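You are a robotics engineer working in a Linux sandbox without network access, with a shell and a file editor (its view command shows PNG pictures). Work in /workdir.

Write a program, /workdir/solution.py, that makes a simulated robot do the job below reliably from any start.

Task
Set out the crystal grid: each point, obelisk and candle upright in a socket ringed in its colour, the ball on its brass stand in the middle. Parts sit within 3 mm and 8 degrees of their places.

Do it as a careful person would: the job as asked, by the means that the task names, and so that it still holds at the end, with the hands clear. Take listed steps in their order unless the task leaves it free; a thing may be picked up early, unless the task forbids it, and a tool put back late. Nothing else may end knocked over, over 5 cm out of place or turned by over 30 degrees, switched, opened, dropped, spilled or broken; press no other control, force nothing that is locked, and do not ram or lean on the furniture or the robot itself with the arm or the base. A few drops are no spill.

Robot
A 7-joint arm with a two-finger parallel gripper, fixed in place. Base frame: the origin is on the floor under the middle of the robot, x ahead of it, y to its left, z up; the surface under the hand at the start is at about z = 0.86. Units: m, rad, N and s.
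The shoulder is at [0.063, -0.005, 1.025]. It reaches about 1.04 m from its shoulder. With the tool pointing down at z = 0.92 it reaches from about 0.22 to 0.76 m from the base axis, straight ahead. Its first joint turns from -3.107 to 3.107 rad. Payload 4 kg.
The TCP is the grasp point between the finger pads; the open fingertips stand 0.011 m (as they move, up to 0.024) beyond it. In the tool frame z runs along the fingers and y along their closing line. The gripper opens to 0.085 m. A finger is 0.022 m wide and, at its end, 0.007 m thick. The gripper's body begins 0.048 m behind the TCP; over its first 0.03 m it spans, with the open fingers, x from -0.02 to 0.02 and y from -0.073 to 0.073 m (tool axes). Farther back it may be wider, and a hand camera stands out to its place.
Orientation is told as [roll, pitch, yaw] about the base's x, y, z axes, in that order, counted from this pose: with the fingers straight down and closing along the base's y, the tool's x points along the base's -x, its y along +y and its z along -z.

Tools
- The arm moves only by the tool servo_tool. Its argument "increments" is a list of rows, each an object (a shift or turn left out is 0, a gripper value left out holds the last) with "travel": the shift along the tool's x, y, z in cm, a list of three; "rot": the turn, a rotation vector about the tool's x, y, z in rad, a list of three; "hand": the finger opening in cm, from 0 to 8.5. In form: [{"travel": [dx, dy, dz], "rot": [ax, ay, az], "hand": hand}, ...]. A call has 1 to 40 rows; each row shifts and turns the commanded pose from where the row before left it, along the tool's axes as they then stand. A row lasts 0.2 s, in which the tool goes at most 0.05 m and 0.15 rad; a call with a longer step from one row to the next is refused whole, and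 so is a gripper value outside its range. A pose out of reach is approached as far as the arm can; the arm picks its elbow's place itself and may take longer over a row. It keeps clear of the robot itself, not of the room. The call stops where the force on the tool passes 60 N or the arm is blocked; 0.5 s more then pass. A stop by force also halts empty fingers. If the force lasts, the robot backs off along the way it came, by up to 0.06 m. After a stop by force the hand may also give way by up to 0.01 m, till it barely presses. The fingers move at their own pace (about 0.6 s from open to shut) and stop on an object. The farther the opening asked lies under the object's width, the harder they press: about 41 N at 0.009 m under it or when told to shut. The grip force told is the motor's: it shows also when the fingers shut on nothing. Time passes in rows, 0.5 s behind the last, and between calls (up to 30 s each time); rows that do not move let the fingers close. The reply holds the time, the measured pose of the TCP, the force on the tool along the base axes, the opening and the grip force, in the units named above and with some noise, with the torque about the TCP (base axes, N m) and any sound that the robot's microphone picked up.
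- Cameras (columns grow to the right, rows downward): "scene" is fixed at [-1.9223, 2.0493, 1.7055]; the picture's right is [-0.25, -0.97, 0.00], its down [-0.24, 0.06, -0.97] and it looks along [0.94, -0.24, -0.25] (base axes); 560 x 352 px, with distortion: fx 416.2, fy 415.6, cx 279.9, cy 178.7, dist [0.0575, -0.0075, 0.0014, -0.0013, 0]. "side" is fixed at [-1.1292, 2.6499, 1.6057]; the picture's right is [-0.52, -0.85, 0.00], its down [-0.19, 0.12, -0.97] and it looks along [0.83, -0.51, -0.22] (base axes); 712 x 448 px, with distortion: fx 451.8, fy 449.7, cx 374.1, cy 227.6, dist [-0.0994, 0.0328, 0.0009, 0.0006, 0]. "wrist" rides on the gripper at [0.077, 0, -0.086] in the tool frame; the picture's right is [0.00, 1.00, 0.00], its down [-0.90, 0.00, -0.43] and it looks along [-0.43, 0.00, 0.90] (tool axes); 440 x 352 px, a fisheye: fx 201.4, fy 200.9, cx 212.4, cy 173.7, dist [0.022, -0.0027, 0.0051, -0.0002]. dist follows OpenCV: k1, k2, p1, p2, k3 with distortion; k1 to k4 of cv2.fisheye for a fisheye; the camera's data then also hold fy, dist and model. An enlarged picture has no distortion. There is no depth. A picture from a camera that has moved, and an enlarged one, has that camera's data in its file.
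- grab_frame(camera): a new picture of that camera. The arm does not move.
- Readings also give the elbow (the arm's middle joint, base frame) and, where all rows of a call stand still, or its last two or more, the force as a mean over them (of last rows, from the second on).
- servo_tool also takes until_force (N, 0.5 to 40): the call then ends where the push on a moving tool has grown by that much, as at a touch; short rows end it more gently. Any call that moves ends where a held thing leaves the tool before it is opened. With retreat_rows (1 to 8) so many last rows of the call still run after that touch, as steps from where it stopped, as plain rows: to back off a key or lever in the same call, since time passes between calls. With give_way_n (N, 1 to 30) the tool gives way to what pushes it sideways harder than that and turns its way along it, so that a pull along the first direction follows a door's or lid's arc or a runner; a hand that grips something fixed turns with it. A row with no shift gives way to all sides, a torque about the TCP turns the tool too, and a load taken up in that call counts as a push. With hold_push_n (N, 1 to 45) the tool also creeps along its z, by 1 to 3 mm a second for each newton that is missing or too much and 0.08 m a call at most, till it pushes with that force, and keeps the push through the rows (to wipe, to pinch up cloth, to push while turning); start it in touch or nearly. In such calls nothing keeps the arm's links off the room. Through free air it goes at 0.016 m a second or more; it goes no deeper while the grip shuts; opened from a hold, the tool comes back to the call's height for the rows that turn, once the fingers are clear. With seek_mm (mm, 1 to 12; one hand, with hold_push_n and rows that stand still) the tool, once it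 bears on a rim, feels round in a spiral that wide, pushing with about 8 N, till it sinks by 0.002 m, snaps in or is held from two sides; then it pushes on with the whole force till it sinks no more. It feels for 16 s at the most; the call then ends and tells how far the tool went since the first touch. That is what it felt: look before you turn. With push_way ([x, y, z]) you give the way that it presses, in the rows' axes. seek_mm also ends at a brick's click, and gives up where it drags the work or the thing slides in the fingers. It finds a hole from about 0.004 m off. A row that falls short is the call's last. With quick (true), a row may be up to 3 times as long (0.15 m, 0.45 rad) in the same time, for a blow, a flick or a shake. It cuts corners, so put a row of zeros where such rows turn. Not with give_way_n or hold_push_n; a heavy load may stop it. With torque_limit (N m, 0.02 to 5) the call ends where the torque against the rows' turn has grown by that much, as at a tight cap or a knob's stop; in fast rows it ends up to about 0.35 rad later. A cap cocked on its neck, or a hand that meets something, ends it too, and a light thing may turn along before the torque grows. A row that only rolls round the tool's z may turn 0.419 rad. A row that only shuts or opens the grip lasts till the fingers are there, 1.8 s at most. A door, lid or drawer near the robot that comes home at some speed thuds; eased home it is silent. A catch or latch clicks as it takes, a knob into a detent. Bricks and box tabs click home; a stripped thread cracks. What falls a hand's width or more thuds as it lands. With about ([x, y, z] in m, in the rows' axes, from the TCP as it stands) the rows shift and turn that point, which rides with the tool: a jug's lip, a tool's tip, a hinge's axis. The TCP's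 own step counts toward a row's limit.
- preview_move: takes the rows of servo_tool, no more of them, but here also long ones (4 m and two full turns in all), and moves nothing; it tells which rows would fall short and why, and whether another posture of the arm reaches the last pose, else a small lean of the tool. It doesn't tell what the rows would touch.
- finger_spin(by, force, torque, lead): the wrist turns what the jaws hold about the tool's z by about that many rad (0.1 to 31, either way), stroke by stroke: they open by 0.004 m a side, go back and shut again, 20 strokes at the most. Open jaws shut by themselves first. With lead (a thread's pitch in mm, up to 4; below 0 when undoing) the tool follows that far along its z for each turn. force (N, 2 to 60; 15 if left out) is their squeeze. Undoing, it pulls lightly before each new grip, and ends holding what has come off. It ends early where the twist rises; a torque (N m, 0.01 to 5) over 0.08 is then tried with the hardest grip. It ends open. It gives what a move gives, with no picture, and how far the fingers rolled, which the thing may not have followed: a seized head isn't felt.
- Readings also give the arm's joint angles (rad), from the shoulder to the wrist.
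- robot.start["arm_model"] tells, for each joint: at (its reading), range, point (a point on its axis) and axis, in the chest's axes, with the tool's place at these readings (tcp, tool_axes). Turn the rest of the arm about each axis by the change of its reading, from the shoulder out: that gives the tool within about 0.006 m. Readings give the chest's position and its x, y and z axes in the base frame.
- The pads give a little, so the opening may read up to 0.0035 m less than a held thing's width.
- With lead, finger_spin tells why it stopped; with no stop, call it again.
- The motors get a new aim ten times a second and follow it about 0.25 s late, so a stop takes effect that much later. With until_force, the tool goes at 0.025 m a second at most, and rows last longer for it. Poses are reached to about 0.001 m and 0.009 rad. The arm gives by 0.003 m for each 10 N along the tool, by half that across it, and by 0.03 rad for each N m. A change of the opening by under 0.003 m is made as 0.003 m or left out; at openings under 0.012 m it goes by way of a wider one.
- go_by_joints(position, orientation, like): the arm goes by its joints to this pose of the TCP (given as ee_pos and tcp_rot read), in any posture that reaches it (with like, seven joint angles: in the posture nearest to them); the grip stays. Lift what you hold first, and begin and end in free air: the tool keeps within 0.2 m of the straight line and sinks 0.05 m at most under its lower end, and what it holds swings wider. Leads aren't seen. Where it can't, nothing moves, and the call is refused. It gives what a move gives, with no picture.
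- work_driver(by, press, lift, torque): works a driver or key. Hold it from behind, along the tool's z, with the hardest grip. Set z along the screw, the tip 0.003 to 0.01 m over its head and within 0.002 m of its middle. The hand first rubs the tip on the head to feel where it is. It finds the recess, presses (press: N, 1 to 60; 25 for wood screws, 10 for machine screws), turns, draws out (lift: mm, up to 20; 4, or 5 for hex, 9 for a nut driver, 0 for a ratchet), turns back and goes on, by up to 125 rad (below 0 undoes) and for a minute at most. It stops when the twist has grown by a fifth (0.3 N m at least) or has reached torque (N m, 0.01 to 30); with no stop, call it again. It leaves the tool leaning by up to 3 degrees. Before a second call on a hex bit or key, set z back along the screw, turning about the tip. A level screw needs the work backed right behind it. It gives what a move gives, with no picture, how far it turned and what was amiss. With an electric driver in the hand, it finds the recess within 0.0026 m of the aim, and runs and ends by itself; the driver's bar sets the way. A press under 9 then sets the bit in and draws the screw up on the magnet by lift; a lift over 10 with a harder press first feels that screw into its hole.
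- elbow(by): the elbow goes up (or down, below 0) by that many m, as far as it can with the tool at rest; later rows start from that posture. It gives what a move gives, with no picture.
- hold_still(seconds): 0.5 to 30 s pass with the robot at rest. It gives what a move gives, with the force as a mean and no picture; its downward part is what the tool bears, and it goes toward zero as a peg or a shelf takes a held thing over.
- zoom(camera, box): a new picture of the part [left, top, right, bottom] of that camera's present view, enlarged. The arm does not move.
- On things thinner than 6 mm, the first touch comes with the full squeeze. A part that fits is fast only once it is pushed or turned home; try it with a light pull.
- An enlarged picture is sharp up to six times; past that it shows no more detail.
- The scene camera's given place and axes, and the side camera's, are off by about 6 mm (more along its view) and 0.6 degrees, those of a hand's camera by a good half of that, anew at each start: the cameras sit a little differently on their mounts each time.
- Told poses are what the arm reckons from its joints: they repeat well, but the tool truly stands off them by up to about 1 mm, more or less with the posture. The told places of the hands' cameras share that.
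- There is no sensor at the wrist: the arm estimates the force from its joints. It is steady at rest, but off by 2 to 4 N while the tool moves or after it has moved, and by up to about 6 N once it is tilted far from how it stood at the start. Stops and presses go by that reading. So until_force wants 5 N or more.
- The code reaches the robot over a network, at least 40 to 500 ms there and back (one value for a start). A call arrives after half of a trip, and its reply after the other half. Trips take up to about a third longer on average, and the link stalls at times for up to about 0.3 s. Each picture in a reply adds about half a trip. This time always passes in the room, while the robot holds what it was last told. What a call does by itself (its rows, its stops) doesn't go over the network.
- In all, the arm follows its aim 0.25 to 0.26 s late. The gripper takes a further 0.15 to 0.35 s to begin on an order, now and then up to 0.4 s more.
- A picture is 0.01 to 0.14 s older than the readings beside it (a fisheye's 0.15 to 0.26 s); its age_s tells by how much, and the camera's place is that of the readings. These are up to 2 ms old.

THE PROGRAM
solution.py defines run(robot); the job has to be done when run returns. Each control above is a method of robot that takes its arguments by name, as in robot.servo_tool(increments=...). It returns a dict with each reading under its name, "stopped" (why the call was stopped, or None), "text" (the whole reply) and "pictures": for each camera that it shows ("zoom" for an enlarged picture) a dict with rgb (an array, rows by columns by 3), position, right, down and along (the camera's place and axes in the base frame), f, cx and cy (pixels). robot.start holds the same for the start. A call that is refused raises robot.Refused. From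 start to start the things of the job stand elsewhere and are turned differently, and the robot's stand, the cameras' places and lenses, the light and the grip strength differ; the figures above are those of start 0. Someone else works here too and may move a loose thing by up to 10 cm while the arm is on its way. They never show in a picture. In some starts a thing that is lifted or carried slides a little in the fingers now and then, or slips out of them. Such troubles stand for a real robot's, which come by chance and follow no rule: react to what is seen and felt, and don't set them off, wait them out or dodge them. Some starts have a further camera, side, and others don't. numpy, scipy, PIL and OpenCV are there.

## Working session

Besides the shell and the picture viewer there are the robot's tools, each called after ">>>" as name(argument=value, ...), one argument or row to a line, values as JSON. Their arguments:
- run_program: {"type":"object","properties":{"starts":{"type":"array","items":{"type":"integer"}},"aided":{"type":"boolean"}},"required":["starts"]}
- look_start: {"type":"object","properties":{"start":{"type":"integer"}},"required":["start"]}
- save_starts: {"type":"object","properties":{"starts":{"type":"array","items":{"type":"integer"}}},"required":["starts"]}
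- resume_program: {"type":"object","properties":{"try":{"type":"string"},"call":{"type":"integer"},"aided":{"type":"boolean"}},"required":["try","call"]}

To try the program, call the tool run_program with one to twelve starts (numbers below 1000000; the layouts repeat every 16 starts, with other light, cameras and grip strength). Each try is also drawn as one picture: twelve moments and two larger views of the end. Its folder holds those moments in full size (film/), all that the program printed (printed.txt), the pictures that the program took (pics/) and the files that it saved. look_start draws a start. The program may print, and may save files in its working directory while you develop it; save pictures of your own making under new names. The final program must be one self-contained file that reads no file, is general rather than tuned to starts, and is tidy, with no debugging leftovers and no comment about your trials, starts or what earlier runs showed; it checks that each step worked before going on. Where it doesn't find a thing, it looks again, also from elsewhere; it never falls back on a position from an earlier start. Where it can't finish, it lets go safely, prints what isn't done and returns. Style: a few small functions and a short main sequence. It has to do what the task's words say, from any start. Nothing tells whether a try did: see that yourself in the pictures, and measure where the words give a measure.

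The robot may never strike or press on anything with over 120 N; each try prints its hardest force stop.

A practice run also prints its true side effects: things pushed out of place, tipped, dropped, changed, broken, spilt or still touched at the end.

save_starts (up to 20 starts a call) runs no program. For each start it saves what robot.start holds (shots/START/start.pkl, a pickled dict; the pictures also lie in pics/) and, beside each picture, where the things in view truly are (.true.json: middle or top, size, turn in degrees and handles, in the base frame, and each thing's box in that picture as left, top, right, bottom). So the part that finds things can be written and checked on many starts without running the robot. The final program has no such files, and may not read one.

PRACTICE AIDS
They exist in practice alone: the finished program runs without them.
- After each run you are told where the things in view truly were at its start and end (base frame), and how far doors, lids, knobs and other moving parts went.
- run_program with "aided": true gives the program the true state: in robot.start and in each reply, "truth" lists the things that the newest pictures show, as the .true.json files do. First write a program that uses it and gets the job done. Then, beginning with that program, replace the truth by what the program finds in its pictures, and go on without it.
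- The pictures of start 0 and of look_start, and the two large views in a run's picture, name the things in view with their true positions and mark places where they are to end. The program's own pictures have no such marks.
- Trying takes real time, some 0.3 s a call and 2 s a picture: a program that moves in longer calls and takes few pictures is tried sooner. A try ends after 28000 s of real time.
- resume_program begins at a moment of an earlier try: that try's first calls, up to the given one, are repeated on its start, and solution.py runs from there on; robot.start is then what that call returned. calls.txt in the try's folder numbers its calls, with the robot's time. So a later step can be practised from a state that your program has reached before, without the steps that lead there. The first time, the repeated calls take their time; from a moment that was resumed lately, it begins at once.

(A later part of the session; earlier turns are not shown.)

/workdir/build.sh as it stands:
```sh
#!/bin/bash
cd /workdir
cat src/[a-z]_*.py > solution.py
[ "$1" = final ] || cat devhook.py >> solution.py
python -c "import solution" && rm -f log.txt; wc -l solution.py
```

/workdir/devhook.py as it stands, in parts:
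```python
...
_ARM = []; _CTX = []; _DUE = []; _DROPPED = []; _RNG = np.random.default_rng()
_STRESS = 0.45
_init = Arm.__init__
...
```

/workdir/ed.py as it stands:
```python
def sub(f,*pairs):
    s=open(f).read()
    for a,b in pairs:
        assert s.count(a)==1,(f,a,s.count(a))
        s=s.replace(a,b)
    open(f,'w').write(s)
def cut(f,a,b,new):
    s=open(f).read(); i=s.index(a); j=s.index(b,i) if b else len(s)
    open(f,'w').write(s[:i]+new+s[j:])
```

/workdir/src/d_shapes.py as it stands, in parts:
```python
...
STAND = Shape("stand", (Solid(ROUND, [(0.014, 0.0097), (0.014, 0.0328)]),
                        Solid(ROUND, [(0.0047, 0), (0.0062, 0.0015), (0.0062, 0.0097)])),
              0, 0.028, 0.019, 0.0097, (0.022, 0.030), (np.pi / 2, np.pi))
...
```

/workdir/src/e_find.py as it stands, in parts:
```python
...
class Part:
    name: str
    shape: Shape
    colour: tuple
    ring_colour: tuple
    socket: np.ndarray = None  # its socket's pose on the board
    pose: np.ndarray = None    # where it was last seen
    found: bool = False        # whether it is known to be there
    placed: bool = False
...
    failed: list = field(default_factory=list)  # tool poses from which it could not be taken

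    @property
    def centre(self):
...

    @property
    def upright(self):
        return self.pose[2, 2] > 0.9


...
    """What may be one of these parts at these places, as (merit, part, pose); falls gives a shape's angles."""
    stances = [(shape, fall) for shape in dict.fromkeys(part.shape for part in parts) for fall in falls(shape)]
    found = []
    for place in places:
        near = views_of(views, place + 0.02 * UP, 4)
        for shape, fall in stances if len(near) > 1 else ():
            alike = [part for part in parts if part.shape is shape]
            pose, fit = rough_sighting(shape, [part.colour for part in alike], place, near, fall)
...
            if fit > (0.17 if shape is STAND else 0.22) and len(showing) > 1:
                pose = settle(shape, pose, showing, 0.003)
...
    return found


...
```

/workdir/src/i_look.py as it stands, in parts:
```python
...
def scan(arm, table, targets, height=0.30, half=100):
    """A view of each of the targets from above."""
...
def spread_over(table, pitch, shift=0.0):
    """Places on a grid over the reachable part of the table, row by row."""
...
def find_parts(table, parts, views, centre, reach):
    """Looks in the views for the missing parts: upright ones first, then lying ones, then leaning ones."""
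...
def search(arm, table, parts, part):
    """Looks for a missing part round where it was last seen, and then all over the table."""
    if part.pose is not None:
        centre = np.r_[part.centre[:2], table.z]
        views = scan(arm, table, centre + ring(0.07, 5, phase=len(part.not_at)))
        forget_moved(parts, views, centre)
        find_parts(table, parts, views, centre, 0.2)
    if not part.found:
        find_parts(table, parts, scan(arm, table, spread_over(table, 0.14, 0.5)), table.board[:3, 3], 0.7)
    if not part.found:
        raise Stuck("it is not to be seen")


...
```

```bash
cd /workdir && cat > e1.py <<'EOF'
from ed import *
sub('src/e_find.py',("(0.17 if shape is STAND else 0.22)","(0.14 if shape is STAND else 0.2)"),
("    placed: bool = False\n","    placed: bool = False\n    searches: int = 0\n"))
sub('src/i_look.py',("""and then all over the table.\"\"\"
""","""and then all over the table, from new places.\"\"\"
    part.searches += 1
"""),("phase=len(part.not_at)","phase=part.searches"),
("""        find_parts(table, parts, scan(arm, table, spread_over(table, 0.14, 0.5)), table.board[:3, 3], 0.7)
""","""        views = scan(arm, table, spread_over(table, 0.12, 0.38 * part.searches % 1), 0.25)
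        find_parts(table, parts, views, table.board[:3, 3], 0.7)
"""))
sub('devhook.py',("_STRESS = 0.45","_STRESS = 0"))
EOF
python e1.py; ./build.sh
```

```text
1593 solution.py
```

>>> run_program(
  starts=[23,39,55,71],
  aided=true,
)

```text
start 23: the program ran to its end; ended at 685 s after 364 calls; force stops 0; side effects: none; picture: runs/019_start23/film.png
truly, at the start (base frame, m): amethyst point middle [0.617, 0.347, 0.89], turned 87.0 degrees; rose quartz point middle [0.511, -0.048, 0.89], turned 96.0 degrees; citrine point middle [0.633, 0.415, 0.89], turned 166.0 degrees; aventurine point middle [0.635, -0.324, 0.89], turned -89.0 degrees; sodalite point middle [0.576, 0.452, 0.89], turned -8.0 degrees; jasper point middle [0.539, -0.252, 0.89], turned -71.0 degrees; agate obelisk middle [0.441, -0.096, 0.883], turned -93.0 degrees; spell candle middle [0.696, 0.332, 0.891], turned -63.0 degrees; agate obelisk middle [0.551, 0.383, 0.883], turned -176.0 degrees; spell candle middle [0.675, -0.091, 0.891], turned 165.0 degrees; agate obelisk middle [0.762, 0.28, 0.883], turned -56.0 degrees; spell candle middle [0.58, -0.166, 0.891], turned 47.0 degrees; ball stand middle [0.556, -0.072, 0.874], turned -82.0 degrees; crystal ball middle [0.632, -0.225, 0.878], turned 53.0 degrees; grid board middle [0.592, 0.109, 0.87], turned -93.0 degrees
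truly, at the end (base frame, m): amethyst point middle [0.645, 0.106, 0.9], turned 56.0 degrees; rose quartz point middle [0.621, 0.152, 0.9], turned -124.0 degrees; citrine point middle [0.569, 0.155, 0.9], turned 177.0 degrees; aventurine point middle [0.54, 0.113, 0.9], turned -64.0 degrees; sodalite point middle [0.563, 0.065, 0.9], turned -64.0 degrees; jasper point middle [0.616, 0.063, 0.9], turned -4.0 degrees; agate obelisk middle [0.638, 0.016, 0.893], turned -153.0 degrees; spell candle middle [0.535, 0.022, 0.901], turned -52.0 degrees; agate obelisk middle [0.489, 0.116, 0.893], turned 176.0 degrees; spell candle middle [0.545, 0.202, 0.901], turned 147.0 degrees; agate obelisk middle [0.651, 0.196, 0.893], turned -34.0 degrees; spell candle middle [0.696, 0.103, 0.901], turned 59.0 degrees; crystal ball middle [0.593, 0.108, 0.918], turned 80.0 degrees; grid board middle [0.592, 0.109, 0.87], turned -93.0 degrees; stand block middle [0.614, -0.08, 0.867], turned -83.0 degrees; cork ring middle [0.537, -0.143, 0.864], turned -93.0 degrees
truly, parts that move: cauldron handle turns from 0 (shut) to 207 (open) degrees: -0 at the start, -0 to -0 on the way, -0 at the end
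rose quartz point: stopped in row 5: the held thing left the tool; the commanded pose is now the measured one
The crystal grid is set out.

start 39: the program ran to its end; ended at 1295 s after 554 calls; force stops 0; side effects: none; picture: runs/019_start39/film.png
truly, at the start (base frame, m): amethyst point middle [0.617, 0.347, 0.89], turned 87.0 degrees; rose quartz point middle [0.511, -0.048, 0.89], turned 96.0 degrees; citrine point middle [0.633, 0.415, 0.89], turned 166.0 degrees; aventurine point middle [0.635, -0.324, 0.89], turned -89.0 degrees; sodalite point middle [0.576, 0.452, 0.89], turned -8.0 degrees; jasper point middle [0.539, -0.252, 0.89], turned -71.0 degrees; agate obelisk middle [0.441, -0.096, 0.883], turned -93.0 degrees; spell candle middle [0.696, 0.332, 0.891], turned -63.0 degrees; agate obelisk middle [0.551, 0.383, 0.883], turned -176.0 degrees; spell candle middle [0.675, -0.091, 0.891], turned 165.0 degrees; agate obelisk middle [0.762, 0.28, 0.883], turned -56.0 degrees; spell candle middle [0.58, -0.166, 0.891], turned 47.0 degrees; ball stand middle [0.556, -0.072, 0.874], turned -82.0 degrees; crystal ball middle [0.632, -0.225, 0.878], turned 53.0 degrees; cork ring middle [0.537, -0.143, 0.864], turned -93.0 degrees; stand block middle [0.614, -0.08, 0.867], turned -83.0 degrees
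truly, at the end (base frame, m): amethyst point middle [0.644, 0.104, 0.9], turned 57.0 degrees; rose quartz point middle [0.62, 0.15, 0.9], turned 117.0 degrees; citrine point middle [0.569, 0.154, 0.9], turned 177.0 degrees; aventurine point middle [0.539, 0.111, 0.9], turned -63.0 degrees; sodalite point middle [0.563, 0.065, 0.9], turned -63.0 degrees; jasper point middle [0.615, 0.061, 0.9], turned -3.0 degrees; agate obelisk middle [0.488, 0.113, 0.893], turned -93.0 degrees; spell candle middle [0.535, 0.021, 0.901], turned -66.0 degrees; agate obelisk middle [0.648, 0.194, 0.893], turned -123.0 degrees; spell candle middle [0.695, 0.101, 0.901], turned 177.0 degrees; agate obelisk middle [0.638, 0.015, 0.893], turned -154.0 degrees; spell candle middle [0.545, 0.201, 0.901], turned 44.0 degrees; crystal ball middle [0.592, 0.108, 0.918], turned 80.0 degrees; grid board middle [0.592, 0.108, 0.87], turned -93.0 degrees; stand block middle [0.614, -0.08, 0.867], turned -83.0 degrees; cork ring middle [0.537, -0.143, 0.864], turned -93.0 degrees
truly, parts that move: cauldron handle turns from 0 (shut) to 207 (open) degrees: -0 at the start, -0 to -0 on the way, -0 at the end
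stand: it is not where it was
stand: the grip missed it
stand: it is not where it was
The crystal grid is set out.

start 55: the program ran to its end; ended at 710 s after 323 calls; force stops 0; side effects: none; picture: runs/019_start55/film.png
truly, at the start (base frame, m): amethyst point middle [0.617, 0.347, 0.89], turned 87.0 degrees; rose quartz point middle [0.511, -0.048, 0.89], turned 96.0 degrees; citrine point middle [0.633, 0.415, 0.89], turned 166.0 degrees; aventurine point middle [0.635, -0.324, 0.89], turned -89.0 degrees; sodalite point middle [0.576, 0.452, 0.89], turned -8.0 degrees; jasper point middle [0.539, -0.252, 0.89], turned -71.0 degrees; agate obelisk middle [0.441, -0.096, 0.883], turned -93.0 degrees; spell candle middle [0.696, 0.332, 0.891], turned -63.0 degrees; agate obelisk middle [0.551, 0.383, 0.883], turned -176.0 degrees; spell candle middle [0.675, -0.091, 0.891], turned 165.0 degrees; agate obelisk middle [0.762, 0.28, 0.883], turned -56.0 degrees; spell candle middle [0.58, -0.166, 0.891], turned 47.0 degrees; ball stand middle [0.556, -0.072, 0.874], turned -82.0 degrees; crystal ball middle [0.632, -0.225, 0.878], turned 53.0 degrees; cork ring middle [0.537, -0.143, 0.864], turned -93.0 degrees; stand block middle [0.614, -0.08, 0.867], turned -83.0 degrees
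truly, at the end (base frame, m): amethyst point middle [0.644, 0.106, 0.9], turned 56.0 degrees; rose quartz point middle [0.622, 0.152, 0.9], turned 116.0 degrees; citrine point middle [0.57, 0.155, 0.9], turned 176.0 degrees; aventurine point middle [0.541, 0.112, 0.9], turned -4.0 degrees; sodalite point middle [0.564, 0.065, 0.9], turned -63.0 degrees; jasper point middle [0.616, 0.062, 0.9], turned -64.0 degrees; agate obelisk middle [0.489, 0.115, 0.893], turned -93.0 degrees; spell candle middle [0.535, 0.023, 0.901], turned -52.0 degrees; agate obelisk middle [0.64, 0.015, 0.893], turned 117.0 degrees; spell candle middle [0.546, 0.202, 0.901], turned 132.0 degrees; agate obelisk middle [0.651, 0.196, 0.893], turned -34.0 degrees; spell candle middle [0.696, 0.103, 0.901], turned 59.0 degrees; ball stand middle [0.592, 0.109, 0.887], turned 76.0 degrees; crystal ball middle [0.592, 0.109, 0.918], turned 124.0 degrees; grid board middle [0.592, 0.109, 0.87], turned -93.0 degrees; stand block middle [0.614, -0.08, 0.867], turned -83.0 degrees
truly, parts that move: cauldron handle turns from 0 (shut) to 207 (open) degrees: -0 at the start, -0 to -0 on the way, -0 at the end
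The crystal grid is set out.

start 71: the program ran to its end; ended at 940 s after 381 calls; force stops 0; side effects: none; picture: runs/019_start71/film.png
truly, at the start (base frame, m): amethyst point middle [0.617, 0.347, 0.89], turned 87.0 degrees; rose quartz point middle [0.511, -0.048, 0.89], turned 96.0 degrees; citrine point middle [0.633, 0.415, 0.89], turned 166.0 degrees; aventurine point middle [0.635, -0.324, 0.89], turned -89.0 degrees; sodalite point middle [0.576, 0.452, 0.89], turned -8.0 degrees; jasper point middle [0.539, -0.252, 0.89], turned -71.0 degrees; agate obelisk middle [0.441, -0.096, 0.883], turned -93.0 degrees; spell candle middle [0.696, 0.332, 0.891], turned -63.0 degrees; agate obelisk middle [0.551, 0.383, 0.883], turned -176.0 degrees; spell candle middle [0.675, -0.091, 0.891], turned 165.0 degrees; agate obelisk middle [0.762, 0.28, 0.883], turned -56.0 degrees; spell candle middle [0.58, -0.166, 0.891], turned 47.0 degrees; ball stand middle [0.556, -0.072, 0.874], turned -82.0 degrees; crystal ball middle [0.632, -0.225, 0.878], turned 53.0 degrees; grid board middle [0.592, 0.109, 0.87], turned -93.0 degrees; cork ring middle [0.537, -0.143, 0.864], turned -93.0 degrees
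truly, at the end (base frame, m): amethyst point middle [0.644, 0.106, 0.9], turned 57.0 degrees; rose quartz point middle [0.621, 0.152, 0.9], turned 56.0 degrees; citrine point middle [0.569, 0.155, 0.9], turned 176.0 degrees; aventurine point middle [0.541, 0.112, 0.9], turned 177.0 degrees; sodalite point middle [0.563, 0.065, 0.9], turned -63.0 degrees; jasper point middle [0.616, 0.063, 0.9], turned -4.0 degrees; agate obelisk middle [0.639, 0.016, 0.893], turned -154.0 degrees; spell candle middle [0.697, 0.102, 0.901], turned -97.0 degrees; agate obelisk middle [0.488, 0.116, 0.893], turned 177.0 degrees; spell candle middle [0.546, 0.202, 0.901], turned 133.0 degrees; agate obelisk middle [0.65, 0.195, 0.893], turned -34.0 degrees; spell candle middle [0.535, 0.022, 0.901], turned 104.0 degrees; ball stand middle [0.592, 0.109, 0.887], turned 136.0 degrees; crystal ball middle [0.592, 0.109, 0.918], turned 139.0 degrees; grid board middle [0.593, 0.109, 0.87], turned -93.0 degrees; stand block middle [0.614, -0.08, 0.867], turned -83.0 degrees
truly, parts that move: cauldron handle turns from 0 (shut) to 207 (open) degrees: -0 at the start, -0 to -0 on the way, -0 at the end
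stand: it is not where it was
The crystal grid is set out.
```

```bash
cd /workdir; rm -rf runs/019*/pics; for s in 23 39 55 71; do echo == $s; grep -h "sight.*stan\|close_look.*stand m\|TROUBLE.*\(close_look\|pick_up\)" runs/019_start$s/log.txt | sed 's/sight \([0-9.]*\) .*; stan/sight \1 stan/' | cut -c1-110; done
```

```text
== 23
  sight 0.5 stand MISSING 0.42; ball [ 631. -225.  879.] 0.78
  sight 0.5 stand MISSING 0.43
  sight 0.36 stan [553. -73. 875.] 0.43 TILT 90
< close_look 0.1s stand merit 0.85 true d[-3.1  -0.4   1.04] tilt 89
< close_look 0.1s stand merit 0.87 true d[ 0.43 -0.65  4.04] tilt 0
== 39
  sight 0.5 stand MISSING 0.44; ball [ 632. -225.  879.] 0.79
  sight 0.5 stand MISSING 0.44
  sight 0.36 stand MISSING 0.44
  sight 0.5 stand MISSING 0.29
  sight 0.5 stand MISSING 0.41
  sight 0.36 stan [549. -64. 875.] 0.41 TILT 90
! TROUBLE close_look it is not where it was merit 0.42
  sight 0.5 stand MISSING 0.39
  sight 0.5 stand MISSING 0.39
  sight 0.36 stan [ 539. -136.  880.] 0.39
< close_look 0.1s stand merit 0.49 true d[-17.69 -68.37   6.36] tilt 89
! TROUBLE pick_up the grip missed it 
  sight 0.5 stand MISSING 0.39
  sight 0.5 stand MISSING 0.40
  sight 0.36 stan [550. -70. 875.] 0.40 TILT 90
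< close_look 0.1s stand merit 0.54 true d[-7.54  3.3   1.36] tilt 89
< close_look 0.1s stand merit 0.48 true d[-4.51  1.38 -3.64] tilt 90
< close_look 0.1s stand merit 0.49 true d[-5.34 -1.63  1.36] tilt 90
< close_look 0.1s stand merit 0.51 true d[  -4.45    0.35 -103.64] tilt 89
  sight 0.5 stand MISSING 0.32
  sight 0.5 stand MISSING 0.39
  sight 0.36 stan [530. 314. 875.] 0.38 TILT 90
! TROUBLE close_look it is not where it was merit 0.30
  sight 0.5 stand MISSING 0.30
  sight 0.5 stand MISSING 0.41
  sight 0.36 stan [529. 319. 875.] 0.39 TILT 90
< close_look 0.1s stand merit 0.45 true d[-5.41 -0.94  1.36] tilt 90
  sight 0.5 stand MISSING 0.30
  sight 0.5 stand MISSING 0.38
  sight 0.36 stan [529. 319. 875.] 0.38 TILT 90
< close_look 0.1s stand merit 0.49 true d[-5.12 -0.38  1.36] tilt 90
  sight 0.5 stand MISSING 0.29
  sight 0.5 stand MISSING 0.46
  sight 0.36 stan [529. 319. 875.] 0.42 TILT 90
< close_look 0.1s stand merit 0.77 true d[-2.45 -1.09  1.36] tilt 90
< close_look 0.1s stand merit 0.70 true d[-2.16 -0.34  1.36] tilt 89
< close_look 0.1s stand merit 0.92 true d[-0.34  0.38  4.36] tilt 0
== 55
  sight 0.5 stand MISSING 0.43; ball [ 631. -226.  878.] 0.78
  sight 0.5 stand MISSING 0.46
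  sight 0.36 stan [554. -73. 874.] 0.46 TILT 90
< close_look 0.1s stand merit 0.83 true d[-3.05 -1.25  0.39] tilt 89
< close_look 0.1s stand merit 0.86 true d[ 0.55 -0.86  3.39] tilt 0
== 71
  sight 0.5 stand MISSING 0.43; ball [ 630. -226.  876.] 0.79
  sight 0.5 stand MISSING 0.43
  sight 0.36 stan [550. -69. 872.] 0.37 TILT 90
< close_look 0.1s stand merit 0.54 true d[-8.45  2.31 -1.67] tilt 89
< close_look 0.1s stand merit 0.50 true d[-5.16  0.37 -9.67] tilt 90
  sight 0.5 stand MISSING 0.30
  sight 0.5 stand MISSING 0.36
  sight 0.36 stan [529. 314. 872.] 0.36 TILT 90
! TROUBLE close_look it is not where it was merit 0.40
  sight 0.5 stand MISSING 0.31
  sight 0.5 stand MISSING 0.45
  sight 0.36 stan [529. 318. 872.] 0.45 TILT 90
< close_look 0.1s stand merit 0.74 true d[-2.79 -1.59 -1.67] tilt 90
< close_look 0.1s stand merit 0.71 true d[  -0.5    -1.1  -106.67] tilt 89
< close_look 0.1s stand merit 0.92 true d[ 0.71 -0.47 -6.67] tilt 1
```

```bash
cd /workdir && ls && wc -l src/*.py && cat build.sh && cat src/d_shapes.py
```

```text
build.sh
collect.py
data.py
dev.py
devhook.py
dump.py
e1.py
ed.py
exp1.py
lg.sh
mont.py
pics
runs
shots
show.py
sm.py
solution.py
src
src_v1
start0
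t1.py
t10.py
t11.py
t12.py
t13.py
t14.py
t15.py
t16.py
t17.py
t18.py
t19.py
t2.py
t20.py
t21.py
t22.py
t23.py
t24.py
t25.py
t26.py
t27.py
t28.py
t29.py
t3.py
t4.py
t5.py
t6.py
t7.py
t8.py
t9.py
util.py
v
   87 src/a_geom.py
  121 src/b_view.py
   96 src/c_board.py
  199 src/d_shapes.py
  139 src/e_find.py
   90 src/f_table.py
  168 src/g_arm.py
  154 src/h_plan.py
  212 src/i_look.py
  213 src/j_job.py
 1479 total
#!/bin/bash
cd /workdir
cat src/[a-z]_*.py > solution.py
[ "$1" = final ] || cat devhook.py >> solution.py
python -c "import solution" && rm -f log.txt; wc -l solution.py

# ---------------------------------------------------------------- the shapes of the parts

ROUND = 40


class Solid:
    """A convex body with that many sides round its z axis; the profile lists (half width, height)."""

    def __init__(self, sides, profile):
        loops = [ring(half / np.cos(np.pi / sides), sides, z, -np.pi / sides) for half, z in profile]
        self.corners = np.vstack(loops)
        walls = [np.cross(np.roll(low, -1, 0) - low, high - low) for low, high in zip(loops, loops[1:])]
        self.normals = unit(np.vstack(walls + [-UP, UP]))
        self.levels = (self.normals * np.vstack(loops[:-1] + [loops[0][0], loops[-1][0]])).sum(1)
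        bottom, top, edges = len(self.normals) - 2, len(self.normals) - 1, []
        for row, side in np.ndindex(len(loops), sides):
            here, last = row * sides + side, row == len(loops) - 1
            edges.append((here, row * sides + (side + 1) % sides, here - sides if row else bottom,
                          top if last else here))
            if not last:
                edges.append((here, here + sides, here, row * sides + (side - 1) % sides))
        edges = np.array(edges)
        self.ends, self.faces = self.corners[edges[:, :2]], edges[:, 2:]
        self.sharp = self.normals[self.faces].prod(1).sum(1) < 0.95

    def edges_from(self, eye):
        """The edges seen from there, and for each whether it belongs to the outline."""
        facing = (self.normals @ eye > self.levels)[self.faces].sum(1)
        seen = (facing == 1) | ((facing == 2) & self.sharp)
        return self.ends[seen], facing[seen] == 1

    def covers(self, points, eye):
        """Whether the body stands between the points and the eye."""
        height, rate = points @ self.normals.T - self.levels + 2e-4, (eye - points) @ self.normals.T
        crossing = -height / np.where(abs(rate) < 1e-9, 1e-9, rate)
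        return np.where(rate < 0, crossing, 0).max(1).clip(0) < np.where(rate >= 0, crossing, 1).min(1)


def loop_edges(points):
    return np.stack([points, np.roll(points, -1, 0)], 1)


@dataclass(frozen=True, eq=False)
class Shape:
    """A kind of part.  Its origin is the middle of its foot, and a flat side faces along its x."""
    name: str
    solids: tuple
    sides: int        # 0 for a round part
    width: float      # where the fingers take it
    middle: float     # the height of its centre of mass
    depth: float      # how far its foot sinks under the top of the board
    hold: tuple       # the lowest and highest place for the fingers
    falls: tuple      # the angles of its axis from the vertical at which it can rest after a fall

    @property
    def radius(self):
        return self.width / 2 / (np.cos(np.pi / self.sides) if self.sides else 1)

    @property
    def height(self):
        return self.corners[:, 2].max()

    @property
    def corners(self):
        return np.vstack([solid.corners for solid in self.solids])

    @property
    def skin(self):
        """Points along all its edges."""
        return np.vstack([np.linspace(a, b, 2 + int(np.linalg.norm(b - a) / 0.005))[:-1]
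                          for solid in self.solids for a, b in solid.ends])

    @property
    def turns(self):
        """The turns about its axis that leave it looking the same."""
        count = self.sides or 24
        return [make_pose(np.zeros(3), rot_z(2 * np.pi * index / count)) for index in range(count)]

    def centre(self, pose):
        return apply(pose, self.middle * UP)

    def edges_from(self, eye):
        if self.name == "ball":
            away = self.middle * UP - eye
            squeeze = self.radius ** 2 / (away @ away)
            across = np.linalg.svd(away[None])[2][1:]
            rim = self.middle * UP - squeeze * away + ring(self.radius * np.sqrt(1 - squeeze), ROUND)[:, :2] @ across
            return loop_edges(rim), np.ones(ROUND, bool)
        found = [solid.edges_from(eye) for solid in self.solids]
        if self.name == "stand" and eye[2] > self.height:
            found.append((loop_edges(ring(CUP_RADIUS, ROUND, self.height)), np.zeros(ROUND, bool)))
        return np.vstack([ends for ends, _ in found]), np.concatenate([outer for _, outer in found])

    def edge_points(self, pose, view, count):
        """Points and tangents spread over the edges seen in a view, and which lie on the outline."""
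        eye = apply(np.linalg.inv(pose), view.eye)
        ends, outer = self.edges_from(eye)
        spans = ends[:, 1] - ends[:, 0]
        lengths = np.linalg.norm(np.cross(spans, unit(ends[:, 0] - eye)), axis=1)
        marks = (np.arange(count) + 0.5) / count * lengths.sum()
        which = np.searchsorted(lengths.cumsum(), marks)
        share = 1 - (lengths.cumsum()[which] - marks) / lengths[which]
        points = ends[which, 0] + spans[which] * np.clip(share, 0.1, 0.9)[:, None]
        keep = apply(pose, points)[:, 2] > view.floor
        for solid in self.solids if len(self.solids) > 1 else ():
            keep &= ~solid.covers(points, eye)
        return apply(pose, points[keep]), unit(spans[which][keep]) @ pose[:3, :3].T, outer[which][keep]

    def resting(self, place, heading, fall=0.0):
        """Its pose upright or fallen, with its centre of mass over that place of a level surface."""
        turn = rot_z(heading) @ rot_y(fall)
        origin = place - turn[:, 2] * self.middle
        origin[2] = place[2] - (self.corners @ turn[2]).min()
        return make_pose(origin, turn)


CUP_RADIUS = 0.011
BALL_SEAT = 0.030  # the ball rests this high over the foot of the stand
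POINT = Shape("point", (Solid(6, [(0.010, 0), (0.010, 0.044), (0.0003, 0.0595)]),),
              6, 0.020, 0.025, 0.010, (0.031, 0.040), (np.pi / 2,))
OBELISK = Shape("obelisk", (Solid(4, [(0.010, 0), (0.0085, 0.035), (0.0003, 0.0455)]),),
                4, 0.020, 0.019, 0.010, (0.025, 0.033), (np.pi / 2 + 0.04,))
CANDLE = Shape("candle", (Solid(ROUND, [(0.009, 0), (0.0098, 0.0008), (0.0098, 0.0578), (0.0008, 0.063)]),),
               0, 0.020, 0.030, 0.010, (0.038, 0.050), (np.pi / 2,))
STAND = Shape("stand", (Solid(ROUND, [(0.014, 0.0097), (0.014, 0.0328)]),
                        Solid(ROUND, [(0.0047, 0), (0.0062, 0.0015), (0.0062, 0.0097)])),
              0, 0.028, 0.019, 0.0097, (0.022, 0.030), (np.pi / 2, np.pi))
BALL = Shape("ball", (Solid(12, [(0.018 * np.sin(a), 0.018 * (1 - np.cos(a))) for a in np.linspace(0.01, 3.13, 7)]),),
             0, 0.036, 0.018, 0.0, (0.018, 0.018), ())


def support(shape, pose, views, blur=1):
    """How well the views bear out that shape at that pose: 1 is perfect, and chance gives 0."""
    total = count = 0.0
    for view in views:
        points, tangents, outer = shape.edge_points(pose, view, 120)
        pixels, normals = view.trace(points, tangents)
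        weight = view.shows(pixels) * np.where(outer, 1.0, 0.5)
        total, count = total + view.edge_support(pixels, normals, blur) @ weight, count + weight.sum()
    return total / max(count, 30)


def refine(shape, pose, views, frame, loose, reaches=(0.002, 0.001, 0.0005, 0.0004)):
    """Fits the pose to the edges.  It may move along and turn about the frame's axes by about loose."""
    loose, into, x = np.asarray(loose, float), np.linalg.inv(frame), np.zeros(6)

    def moved(change):
        return frame @ step_pose(change * loose) @ into @ pose

    for reach in reaches:
        now, rows, gaps, weights = moved(x), [], [], []
        nudges = [moved(x + 1e-3 * e) @ np.linalg.inv(now) for e in np.eye(6)]
        for view in views:
            points, tangents, outer = shape.edge_points(now, view, 200)
            pixels, normals = view.trace(points, tangents)
            scale = view.scale(now[:3, 3])
            pixel_reach = max(1.5, reach * scale)
            found, weight = view.nearest_edges(pixels, normals, pixel_reach)
            rows.append(np.stack([((view.project(apply(n, points)) - pixels) * normals).sum(1) * 1e3
                                  for n in nudges], 1) / pixel_reach)
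            gaps.append(((found - pixels) * normals).sum(1) / pixel_reach)
            weights.append(weight * np.where(outer, 1.0, 0.5))
        rows, gaps, weights, step = np.vstack(rows), np.concatenate(gaps), np.concatenate(weights), np.zeros(6)
        for _ in range(5):
            trust = weights / (1 + ((gaps - rows @ step) / 0.35) ** 2)
            step = np.linalg.solve(rows.T * trust @ rows + np.eye(6), rows.T * trust @ gaps - x)
        x = x + step
    return moved(x)


def best_shift(shape, pose, views, shifts, step, handicaps=0.0):
    """The pose moved by the one of the shifts that the views bear out best, and that support."""
    total, count = np.zeros(len(shifts)), np.full(len(shifts), 15.0)
    for view in views:
        points, tangents, outer = shape.edge_points(pose, view, 48)
        pixels, normals = view.project(points + shifts[:, None]), view.trace(points, tangents)[1]
        blur = int(np.clip(round(0.7 * step * view.scale(pose[:3, 3])), 1, 6))
        weight = view.shows(pixels) * np.where(outer, 1.0, 0.4)
        total, count = total + (view.edge_support(pixels, normals, blur) * weight).sum(1), count + weight.sum(1)
    fits = total / count - handicaps
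    return shifted(pose, shifts[fits.argmax()]), fits.max()


def settle(shape, pose, views, search):
    """The best pose of a resting part within search of the given one."""
    centre, askew = shape.centre(pose), abs(pose[2, 2]) < 0.9
    turns = np.arange(0, 2 * np.pi / shape.sides - 0.01, 0.13) if shape.sides else [0.0]
    axis = UP if askew else pose[:3, 2]
    if askew:
        turns = np.linspace(-0.24, 0.24, 5)
    step = max(0.001, search / 12)
    starts = [best_shift(shape, step_pose(np.r_[centre, turn * axis]) @ make_pose(-centre) @ pose, views,
                         grid_shifts(search, step), step) for turn in turns]
    fits = []
    for start, _ in sorted(starts, key=lambda start: -start[1])[:2]:
        frame = make_pose(shape.centre(start))
        fits.append(refine(shape, start, views, frame, [0.005, 0.005, 0, 0, 0, 0.3 if askew or shape.sides else 0]))
    return max(fits, key=lambda fit: support(shape, fit, views))
```

```bash
cd /workdir && cat src/e_find.py src/i_look.py
```

```text
# ---------------------------------------------------------------- finding the parts

SURE, DOUBTFUL = 0.5, 0.36  # merits of a sighting


@dataclass(eq=False)
class Part:
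    name: str
    shape: Shape
    colour: tuple
    ring_colour: tuple
    socket: np.ndarray = None  # its socket's pose on the board
    pose: np.ndarray = None    # where it was last seen
    found: bool = False        # whether it is known to be there
    placed: bool = False
    searches: int = 0
    not_at: list = field(default_factory=list)  # poses that a close look did not bear out
    failed: list = field(default_factory=list)  # tool poses from which it could not be taken

    @property
    def centre(self):
        return self.shape.centre(self.pose)

    @property
    def upright(self):
        return self.pose[2, 2] > 0.9


def list_parts():
    """The parts in the order of the work, with the rough colours of each and of its ring."""
    return [Part("amethyst point", POINT, (181, 117, 180), (135, 92, 200)),
            Part("rose quartz point", POINT, (231, 180, 179), (248, 160, 210)),
            Part("citrine point", POINT, (234, 212, 95), (247, 235, 95)),
            Part("aventurine point", POINT, (129, 189, 115), (76, 168, 110)),
            Part("sodalite point", POINT, (113, 130, 184), (77, 112, 228)),
            Part("jasper point", POINT, (216, 99, 67), (218, 82, 92)),
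            *(Part("obelisk", OBELISK, (133, 119, 107), (148, 158, 176)) for _ in range(3)),
            *(Part("candle", CANDLE, (72, 64, 55), (75, 80, 86)) for _ in range(3)),
            Part("stand", STAND, (172, 128, 53), (252, 252, 252)),
            Part("ball", BALL, (226, 226, 224), None)]


def colour_gap(seen, wanted):
    """How far two colours lie apart; brightness counts little."""
    ratio = np.log((np.asarray(seen) + 20) / (np.asarray(wanted) + 20))
    return np.hypot(np.sqrt(3) * ratio.std(-1), 0.3 * ratio.mean(-1))


def colour_of(shape, pose, views):
    masks = [cv2.erode(view.outline(apply(pose, shape.corners)), np.ones((3, 3))) > view.hidden for view in views]
    colours = [np.percentile(view.rgb[mask], 35, axis=0) for view, mask in zip(views, masks) if mask.any()]
    return np.mean(colours, 0) if colours else np.zeros(3)


def merit(part, pose, views):
    """How well the views show the part there.  Brass on wood has faint edges, and a ring can pass for the ball."""
    gap = colour_gap(colour_of(part.shape, pose, views), part.colour)
    allowance = {STAND: 0.13, BALL: -0.15}.get(part.shape, 0)
    return support(part.shape, pose, views) - 0.4 * gap - max(0, gap - 0.3) + allowance


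def ring_colour(board, socket, views):
    bands = [view.project(apply(board, socket * [1, 1, 0] + ring(np.mean(RING_RADII), 24))) for view in views]
    return np.median(np.vstack([sample(view.rgb, band)[view.shows(band)] for view, band in zip(views, bands)]), 0)


def assign_sockets(parts, board, views):
    """Gives each part a socket ringed in its colour; the ball goes where the stand goes."""
    colours = [ring_colour(board, socket, views) for socket in SOCKETS]
    sides = [(6,)] * 6 + [(4, 0)] * 6 + [(0,)]
    gaps = [[colour_gap(colour, part.ring_colour) + (part.shape.sides not in fits)
             for colour, fits in zip(colours, sides)] for part in parts[:-1]]
    for part, index in zip(parts, linear_sum_assignment(gaps)[1]):
        x, y, _ = SOCKETS[index]
        part.socket = make_pose([x, y, -part.shape.depth], rot_z(np.arctan2(y, x)))
    parts[-1].socket = shifted(parts[-2].socket, BALL_SEAT * UP)


def views_of(views, point, most=5):
    """The views that show a point, the nearest first."""
    showing = [view for view in views if view.shows(view.project(point), 8)]
    return sorted(showing, key=lambda view: np.linalg.norm(view.eye - point))[:most]


def rough_sighting(shape, colours, place, views, fall):
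    """The best fit of a resting part in one of these colours within 15 mm of a place, and its support."""
    shifts = 0.0025 * np.mgrid[-6:6, -6:6, 0:1].reshape(3, -1).T + [0.00125, 0.00125, 0]
    cores = shape.centre(shape.resting(place, 0, fall)) + shifts + ring(0.005, 5)[:, None]
    seen = np.percentile(np.vstack([sample(view.rgb, view.project(cores)) for view in views]), 35, axis=0)
    handicaps = np.maximum(0, np.min([colour_gap(seen, colour) for colour in colours], 0) - 0.35)
    headings = np.arange(0, 2 * np.pi / shape.sides - 0.01, 0.53) if shape.sides else [0.0]
    if np.sin(fall) > 0.1:
        headings = np.arange(24) * np.pi / 12
    return max((best_shift(shape, shape.resting(place, heading, fall), views, shifts, 0.0025, handicaps)
                for heading in headings), key=lambda fit: fit[1])


def sightings(parts, views, places, falls):
    """What may be one of these parts at these places, as (merit, part, pose); falls gives a shape's angles."""
    stances = [(shape, fall) for shape in dict.fromkeys(part.shape for part in parts) for fall in falls(shape)]
    found = []
    for place in places:
        near = views_of(views, place + 0.02 * UP, 4)
        for shape, fall in stances if len(near) > 1 else ():
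            alike = [part for part in parts if part.shape is shape]
            pose, fit = rough_sighting(shape, [part.colour for part in alike], place, near, fall)
            showing = views_of(views, shape.centre(pose))
            if fit > (0.14 if shape is STAND else 0.2) and len(showing) > 1:
                pose = settle(shape, pose, showing, 0.003)
                found += [(merit(part, pose, showing), part, pose) for part in alike]
    return found


def leaning_sightings(part, views, centre):
    """Merits and poses for the part near that centre, however it leans; so free a fit counts for less."""
    shape, near = part.shape, views_of(views, centre)
    shifts = np.vstack([grid_shifts(0.0125, 0.0025) + rise * UP for rise in np.arange(-0.015, 0.021, 0.005)])
    rolls = np.arange(0, 2 * np.pi / shape.sides - 0.01, 0.53) if shape.sides else [0.0]
    turns = [rot_z(heading) @ rot_y(fall) @ rot_z(roll) for fall in np.arange(0, 2.4, 0.26) for roll in rolls
             for heading in np.linspace(0, 2 * np.pi, 1 + int(23 * np.sin(fall)), endpoint=False)]
    starts = [best_shift(shape, make_pose(centre - shape.middle * turn[:, 2], turn), near, shifts, 0.0025)
              for turn in (turns[:1] if shape is BALL else turns)]
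    for pose, _ in sorted(starts, key=lambda start: -start[1])[:8]:
        pose = refine(shape, pose, near, make_pose(shape.centre(pose)),
                      [0.005] * 3 + [0.2 * (shape is not BALL)] * 3, (0.003, 0.003, 0.002, 0.002, 0.001, 0.001))
        yield merit(part, pose, near) - 0.14, pose


def take_sightings(parts, found, least):
    """Gives the parts that are missing the best sightings at places that no other part holds."""
    for score, part, pose in sorted(found, key=lambda sighting: -sighting[0]):
        centre = part.shape.centre(pose)
        taken = any(np.linalg.norm(other.centre - centre) < 0.017 for other in parts if other.found)
        refuted = any(np.linalg.norm((wrong - pose)[:3, 3]) < 0.01 and wrong[:3, 2] @ pose[:3, 2] > 0.96
                      for wrong in part.not_at)
        if score > (SURE + 0.05 if refuted else least) and not part.found and not taken:
            part.pose, part.found = pose, True


# ---------------------------------------------------------------- looking

TABLE_HEIGHT = 0.86
WIDE_BOXES = ([20, 10, 230, 205], [107, 0, 317, 205], [195, 10, 405, 205])


def lookout(towards, turn=0.0, tilt=0.1):
    """A pose high over the table, from which the hand camera sees most of it."""
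    return make_pose(SHOULDER + rot_z(towards) @ [0.45, 0, 0.125], tool_turn(towards + turn, tilt))


def viewpoint(arm, home, target, head, tilt, height, allowed=lambda pose: True):
    """A pose with the camera that high over the target, drawn toward home as far as need be."""
    turn = tool_turn(head, tilt)
    ray = turn @ [-0.15, 0, 1]
    wanted = target + ray * height / ray[2] - turn @ arm.mount[:3, 3]
    for share in np.linspace(0, 1, 41):
        pose = make_pose(wanted + share * (home[:3, 3] - wanted) * [1, 1, 0], turn)
        if strain(pose) < np.inf and allowed(pose):
            return pose
    return home


def find_board(arm, towards):
    """The rough pose of the board."""
    for turn, tilt in ((0, 0.1), (0.9, 0.35), (-0.9, 0.35), (0, 0.4), (0, -0.2)):
        arm.swing(lookout(towards, turn, tilt), opening=WIDE_OPEN)
        fits = []
        for view in map(arm.zoom, WIDE_BOXES):
            board, fit = fit_board_widely(view, spot_board(view, TABLE_HEIGHT + BOARD_THICKNESS))
            fits.append((fit * view.shows(view.project(apply(board, SOCKETS))).mean(), board))
        fit, board = max(fits, key=lambda found: found[0])
        if fit > 0.35:
            return board
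    raise Trouble("the board is not to be seen")


def study_board(arm, parts, board):
    """Calibrates the camera on the rings, gives the parts their sockets and returns the board's pose."""
    centre, views = board[:3, 3], []
    for turn, tilt, height in ((0, 0.45, 0.22), (-1.3, 0, 0.29), (-2.5, -0.35, 0.25), (2.5, 0, 0.19), (1.3, 0.2, 0.2)):
        arm.swing(viewpoint(arm, lookout(bearing(centre)), centre, bearing(centre) + turn, tilt, height))
        views.append(arm.look_at(centre, 75))
    board, arm.correction = calibrate(views, board)
    for view in views:
        view.pose = view.told @ arm.correction
    if min(ring_support(view, board, 2) for view in views) < 0.55:
        raise Trouble("the views of the board do not agree")
    assign_sockets(parts, board, views)
    return board


def travel(arm, table, goal, load=np.zeros((0, 3)), **options):
    """Goes up, across at a safe height and stops over the goal."""
    points = np.vstack([hand_points(arm.opening), load])
    if abs(arm.joints[0] - posture(arm.pose)[0]) > 0.8 and not len(load):
        home = lookout(bearing(table.board[:3, 3]))
        arm.line(aloft(table, arm.aim, points))
        arm.swing(home, lambda pose: aloft(table, pose, points))
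        arm.jump(home)
    high = aloft(table, arm.aim, points)
    risen = high[2, 3] < arm.aim[2, 3] + 0.003 or arm.line(high)
    if not (risen and arm.swing(aloft(table, goal, points), lambda pose: aloft(table, pose, points), **options)):
        raise Trouble(arm.stopped)


def scan(arm, table, targets, height=0.30, half=100):
    """A view of each of the targets from above."""
    home, views = lookout(bearing(table.board[:3, 3])), []
    for target in targets:
        tilt = np.interp(np.linalg.norm((target - SHOULDER)[:2]), [0.35, 0.9], [0.0, 0.4])
        over = viewpoint(arm, home, target, bearing(target), tilt, height,
                         lambda pose: table.read(table.room, apply(pose, BODY)).min() > 0.02)
        travel(arm, table, over, opening=WIDE_OPEN)
        views.append(arm.look_at(target, half))
    return views


def spread_over(table, pitch, shift=0.0):
    """Places on a grid over the reachable part of the table, row by row."""
    towards, targets = rot_z(bearing(table.board[:3, 3])), []
    for row in range(-4, 5):
        for column in np.arange(-4, 5)[::1 if row % 2 else -1]:
            place = table.board[:3, 3] + towards @ [pitch * (column + shift), pitch * (row + shift), -BOARD_THICKNESS]
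            if (table.read(table.inside, place) > -0.03 and np.linalg.norm(place - table.board[:3, 3]) < 0.5
                    and np.linalg.norm((place - SHOULDER)[:2]) < 0.9):
                targets.append(place)
    return targets


def hide_parts(view, parts):
    for part in parts:
        if part.found:
            view.hide(apply(part.pose, part.shape.corners))


def likeliest_places(parts, part, found):
    """The centres of a part's four best sightings that lie apart, and clear of the parts that are known."""
    taken, places = [other.centre for other in parts if other.found], []
    for _, sighted, pose in sorted(found, key=lambda sighting: -sighting[0]):
        centre = part.shape.centre(pose)
        if sighted is part and all(np.linalg.norm(centre - place) > 0.02 for place in taken + places):
            places.append(centre)
    return places[:4]


def find_parts(table, parts, views, centre, reach):
    """Looks in the views for the missing parts: upright ones first, then lying ones, then leaning ones."""
    places, found = table.busy_places(views, centre, reach), []
    for view in views:
        hide_parts(view, parts)
    for falls in (lambda shape: [0.0], lambda shape: shape.falls):
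        missing = [part for part in parts if not part.found]
        found += [(score, part, pose) for score, part, pose in sightings(missing, views, places, falls)
                  if abs(apply(pose, part.shape.corners)[:, 2].min() - table.ground(part.shape.centre(pose))) < 0.005]
        take_sightings(parts, found, SURE)
    found += [(score, part, pose) for part in parts if not part.found for place in likeliest_places(parts, part, found)
              for score, pose in leaning_sightings(part, views, place)
              if part.shape.centre(pose)[2] > table.ground(part.shape.centre(pose)) + 0.005]
    take_sightings(parts, found, DOUBTFUL)


def survey(arm, parts):
    """Finds the board, maps the table and finds the parts on it."""
    board = study_board(arm, parts, find_board(arm, bearing(arm.pose[:3, 3])))
    arm.swing(lookout(bearing(board[:3, 3])), opening=WIDE_OPEN)
    wide = [arm.zoom(box) for box in WIDE_BOXES]
    table = Table(board, wide)
    views = scan(arm, table, spread_over(table, 0.14))
    table = Table(board, wide + views)
    find_parts(table, parts, views, board[:3, 3], 0.6)
    table.map_clutter(views, parts)
    return table


def forget_moved(parts, views, centre):
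    """Marks as missing the loose parts near centre that the views do not show where they were."""
    for part in parts:
        if part.found and not part.placed and np.linalg.norm(part.centre - centre) < 0.15:
            showing = views_of(views, part.centre)
            part.found = len(showing) < 3 or support(part.shape, part.pose, showing, 2) > 0.15


def search(arm, table, parts, part):
    """Looks for a missing part round where it was last seen, and then all over the table, from new places."""
    part.searches += 1
    if part.pose is not None:
        centre = np.r_[part.centre[:2], table.z]
        views = scan(arm, table, centre + ring(0.07, 5, phase=part.searches))
        forget_moved(parts, views, centre)
        find_parts(table, parts, views, centre, 0.2)
    if not part.found:
        views = scan(arm, table, spread_over(table, 0.12, 0.38 * part.searches % 1), 0.25)
        find_parts(table, parts, views, table.board[:3, 3], 0.7)
    if not part.found:
        raise Stuck("it is not to be seen")


def move_board(table, parts, board):
    table.board = board
    for part in parts:
        if part.placed:
            part.pose = board @ part.socket


def follow_board(view, table, parts, reach):
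    """Takes the board's pose from a view, which leaves the parts hidden in it; the board can slide."""
    hide_parts(view, parts)
    board, fit = fit_board(view, table.board, reach)
    table.board_lost = fit < 0.5
    if table.board_lost:
        raise Trouble("the board is not where it was")
    move_board(table, parts, board)


def find_board_again(arm, table, parts):
    """Finds a board that has been moved; the colours of the rings tell which way round it is."""
    towards = bearing(table.board[:3, 3])
    travel(arm, table, lookout(towards))
    board = find_board(arm, towards)
    views = scan(arm, table, board[:3, 3] + ring(0.04, 3))
    board = fit_board(views[0], board)[0]
    ways = [board @ make_pose(np.zeros(3), rot_z(turn * np.pi / 3)) for turn in range(6)]
    move_board(table, parts, min(ways, key=lambda way: sum(
        colour_gap(ring_colour(way, part.socket[:3, 3], views), part.ring_colour) for part in parts[:-1])))
    table.board_lost = False


def is_seated(part, views):
    """Whether the views show the part upright in its place."""
    pose = refine(part.shape, part.pose, views, part.pose, [0.001, 0.001, 0, 0.01, 0.01, 0.02], (0.0015, 0.001, 0.0005))
    return (merit(part, pose, views) > (SURE if len(views) == 1 else 0.3)
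            and np.linalg.norm(pose[:3, 3] - part.pose[:3, 3]) < 0.003 and pose[2, 2] > np.cos(np.radians(6)))


def look_at_grid(view, table, parts):
    """Takes the board's pose from a view and readies the view for fitting the parts in the sockets."""
    fingers = view.hidden
    follow_board(view, table, parts, 0.008)
    view.hidden, view.floor = fingers, table.board[2, 3]
    return view


def check_grid(arm, table, parts):
    """Looks at the board from three sides, and marks as missing what does not sit in its place."""
    views = [look_at_grid(view, table, parts) for view in scan(arm, table, table.board[:3, 3] + ring(0.05, 3), 0.27)]
    stand, ball = parts[-2:]
    for part in reversed(parts):
        if part.placed and not (part is stand and ball.placed):
            part.placed = part.found = is_seated(part, views)
```

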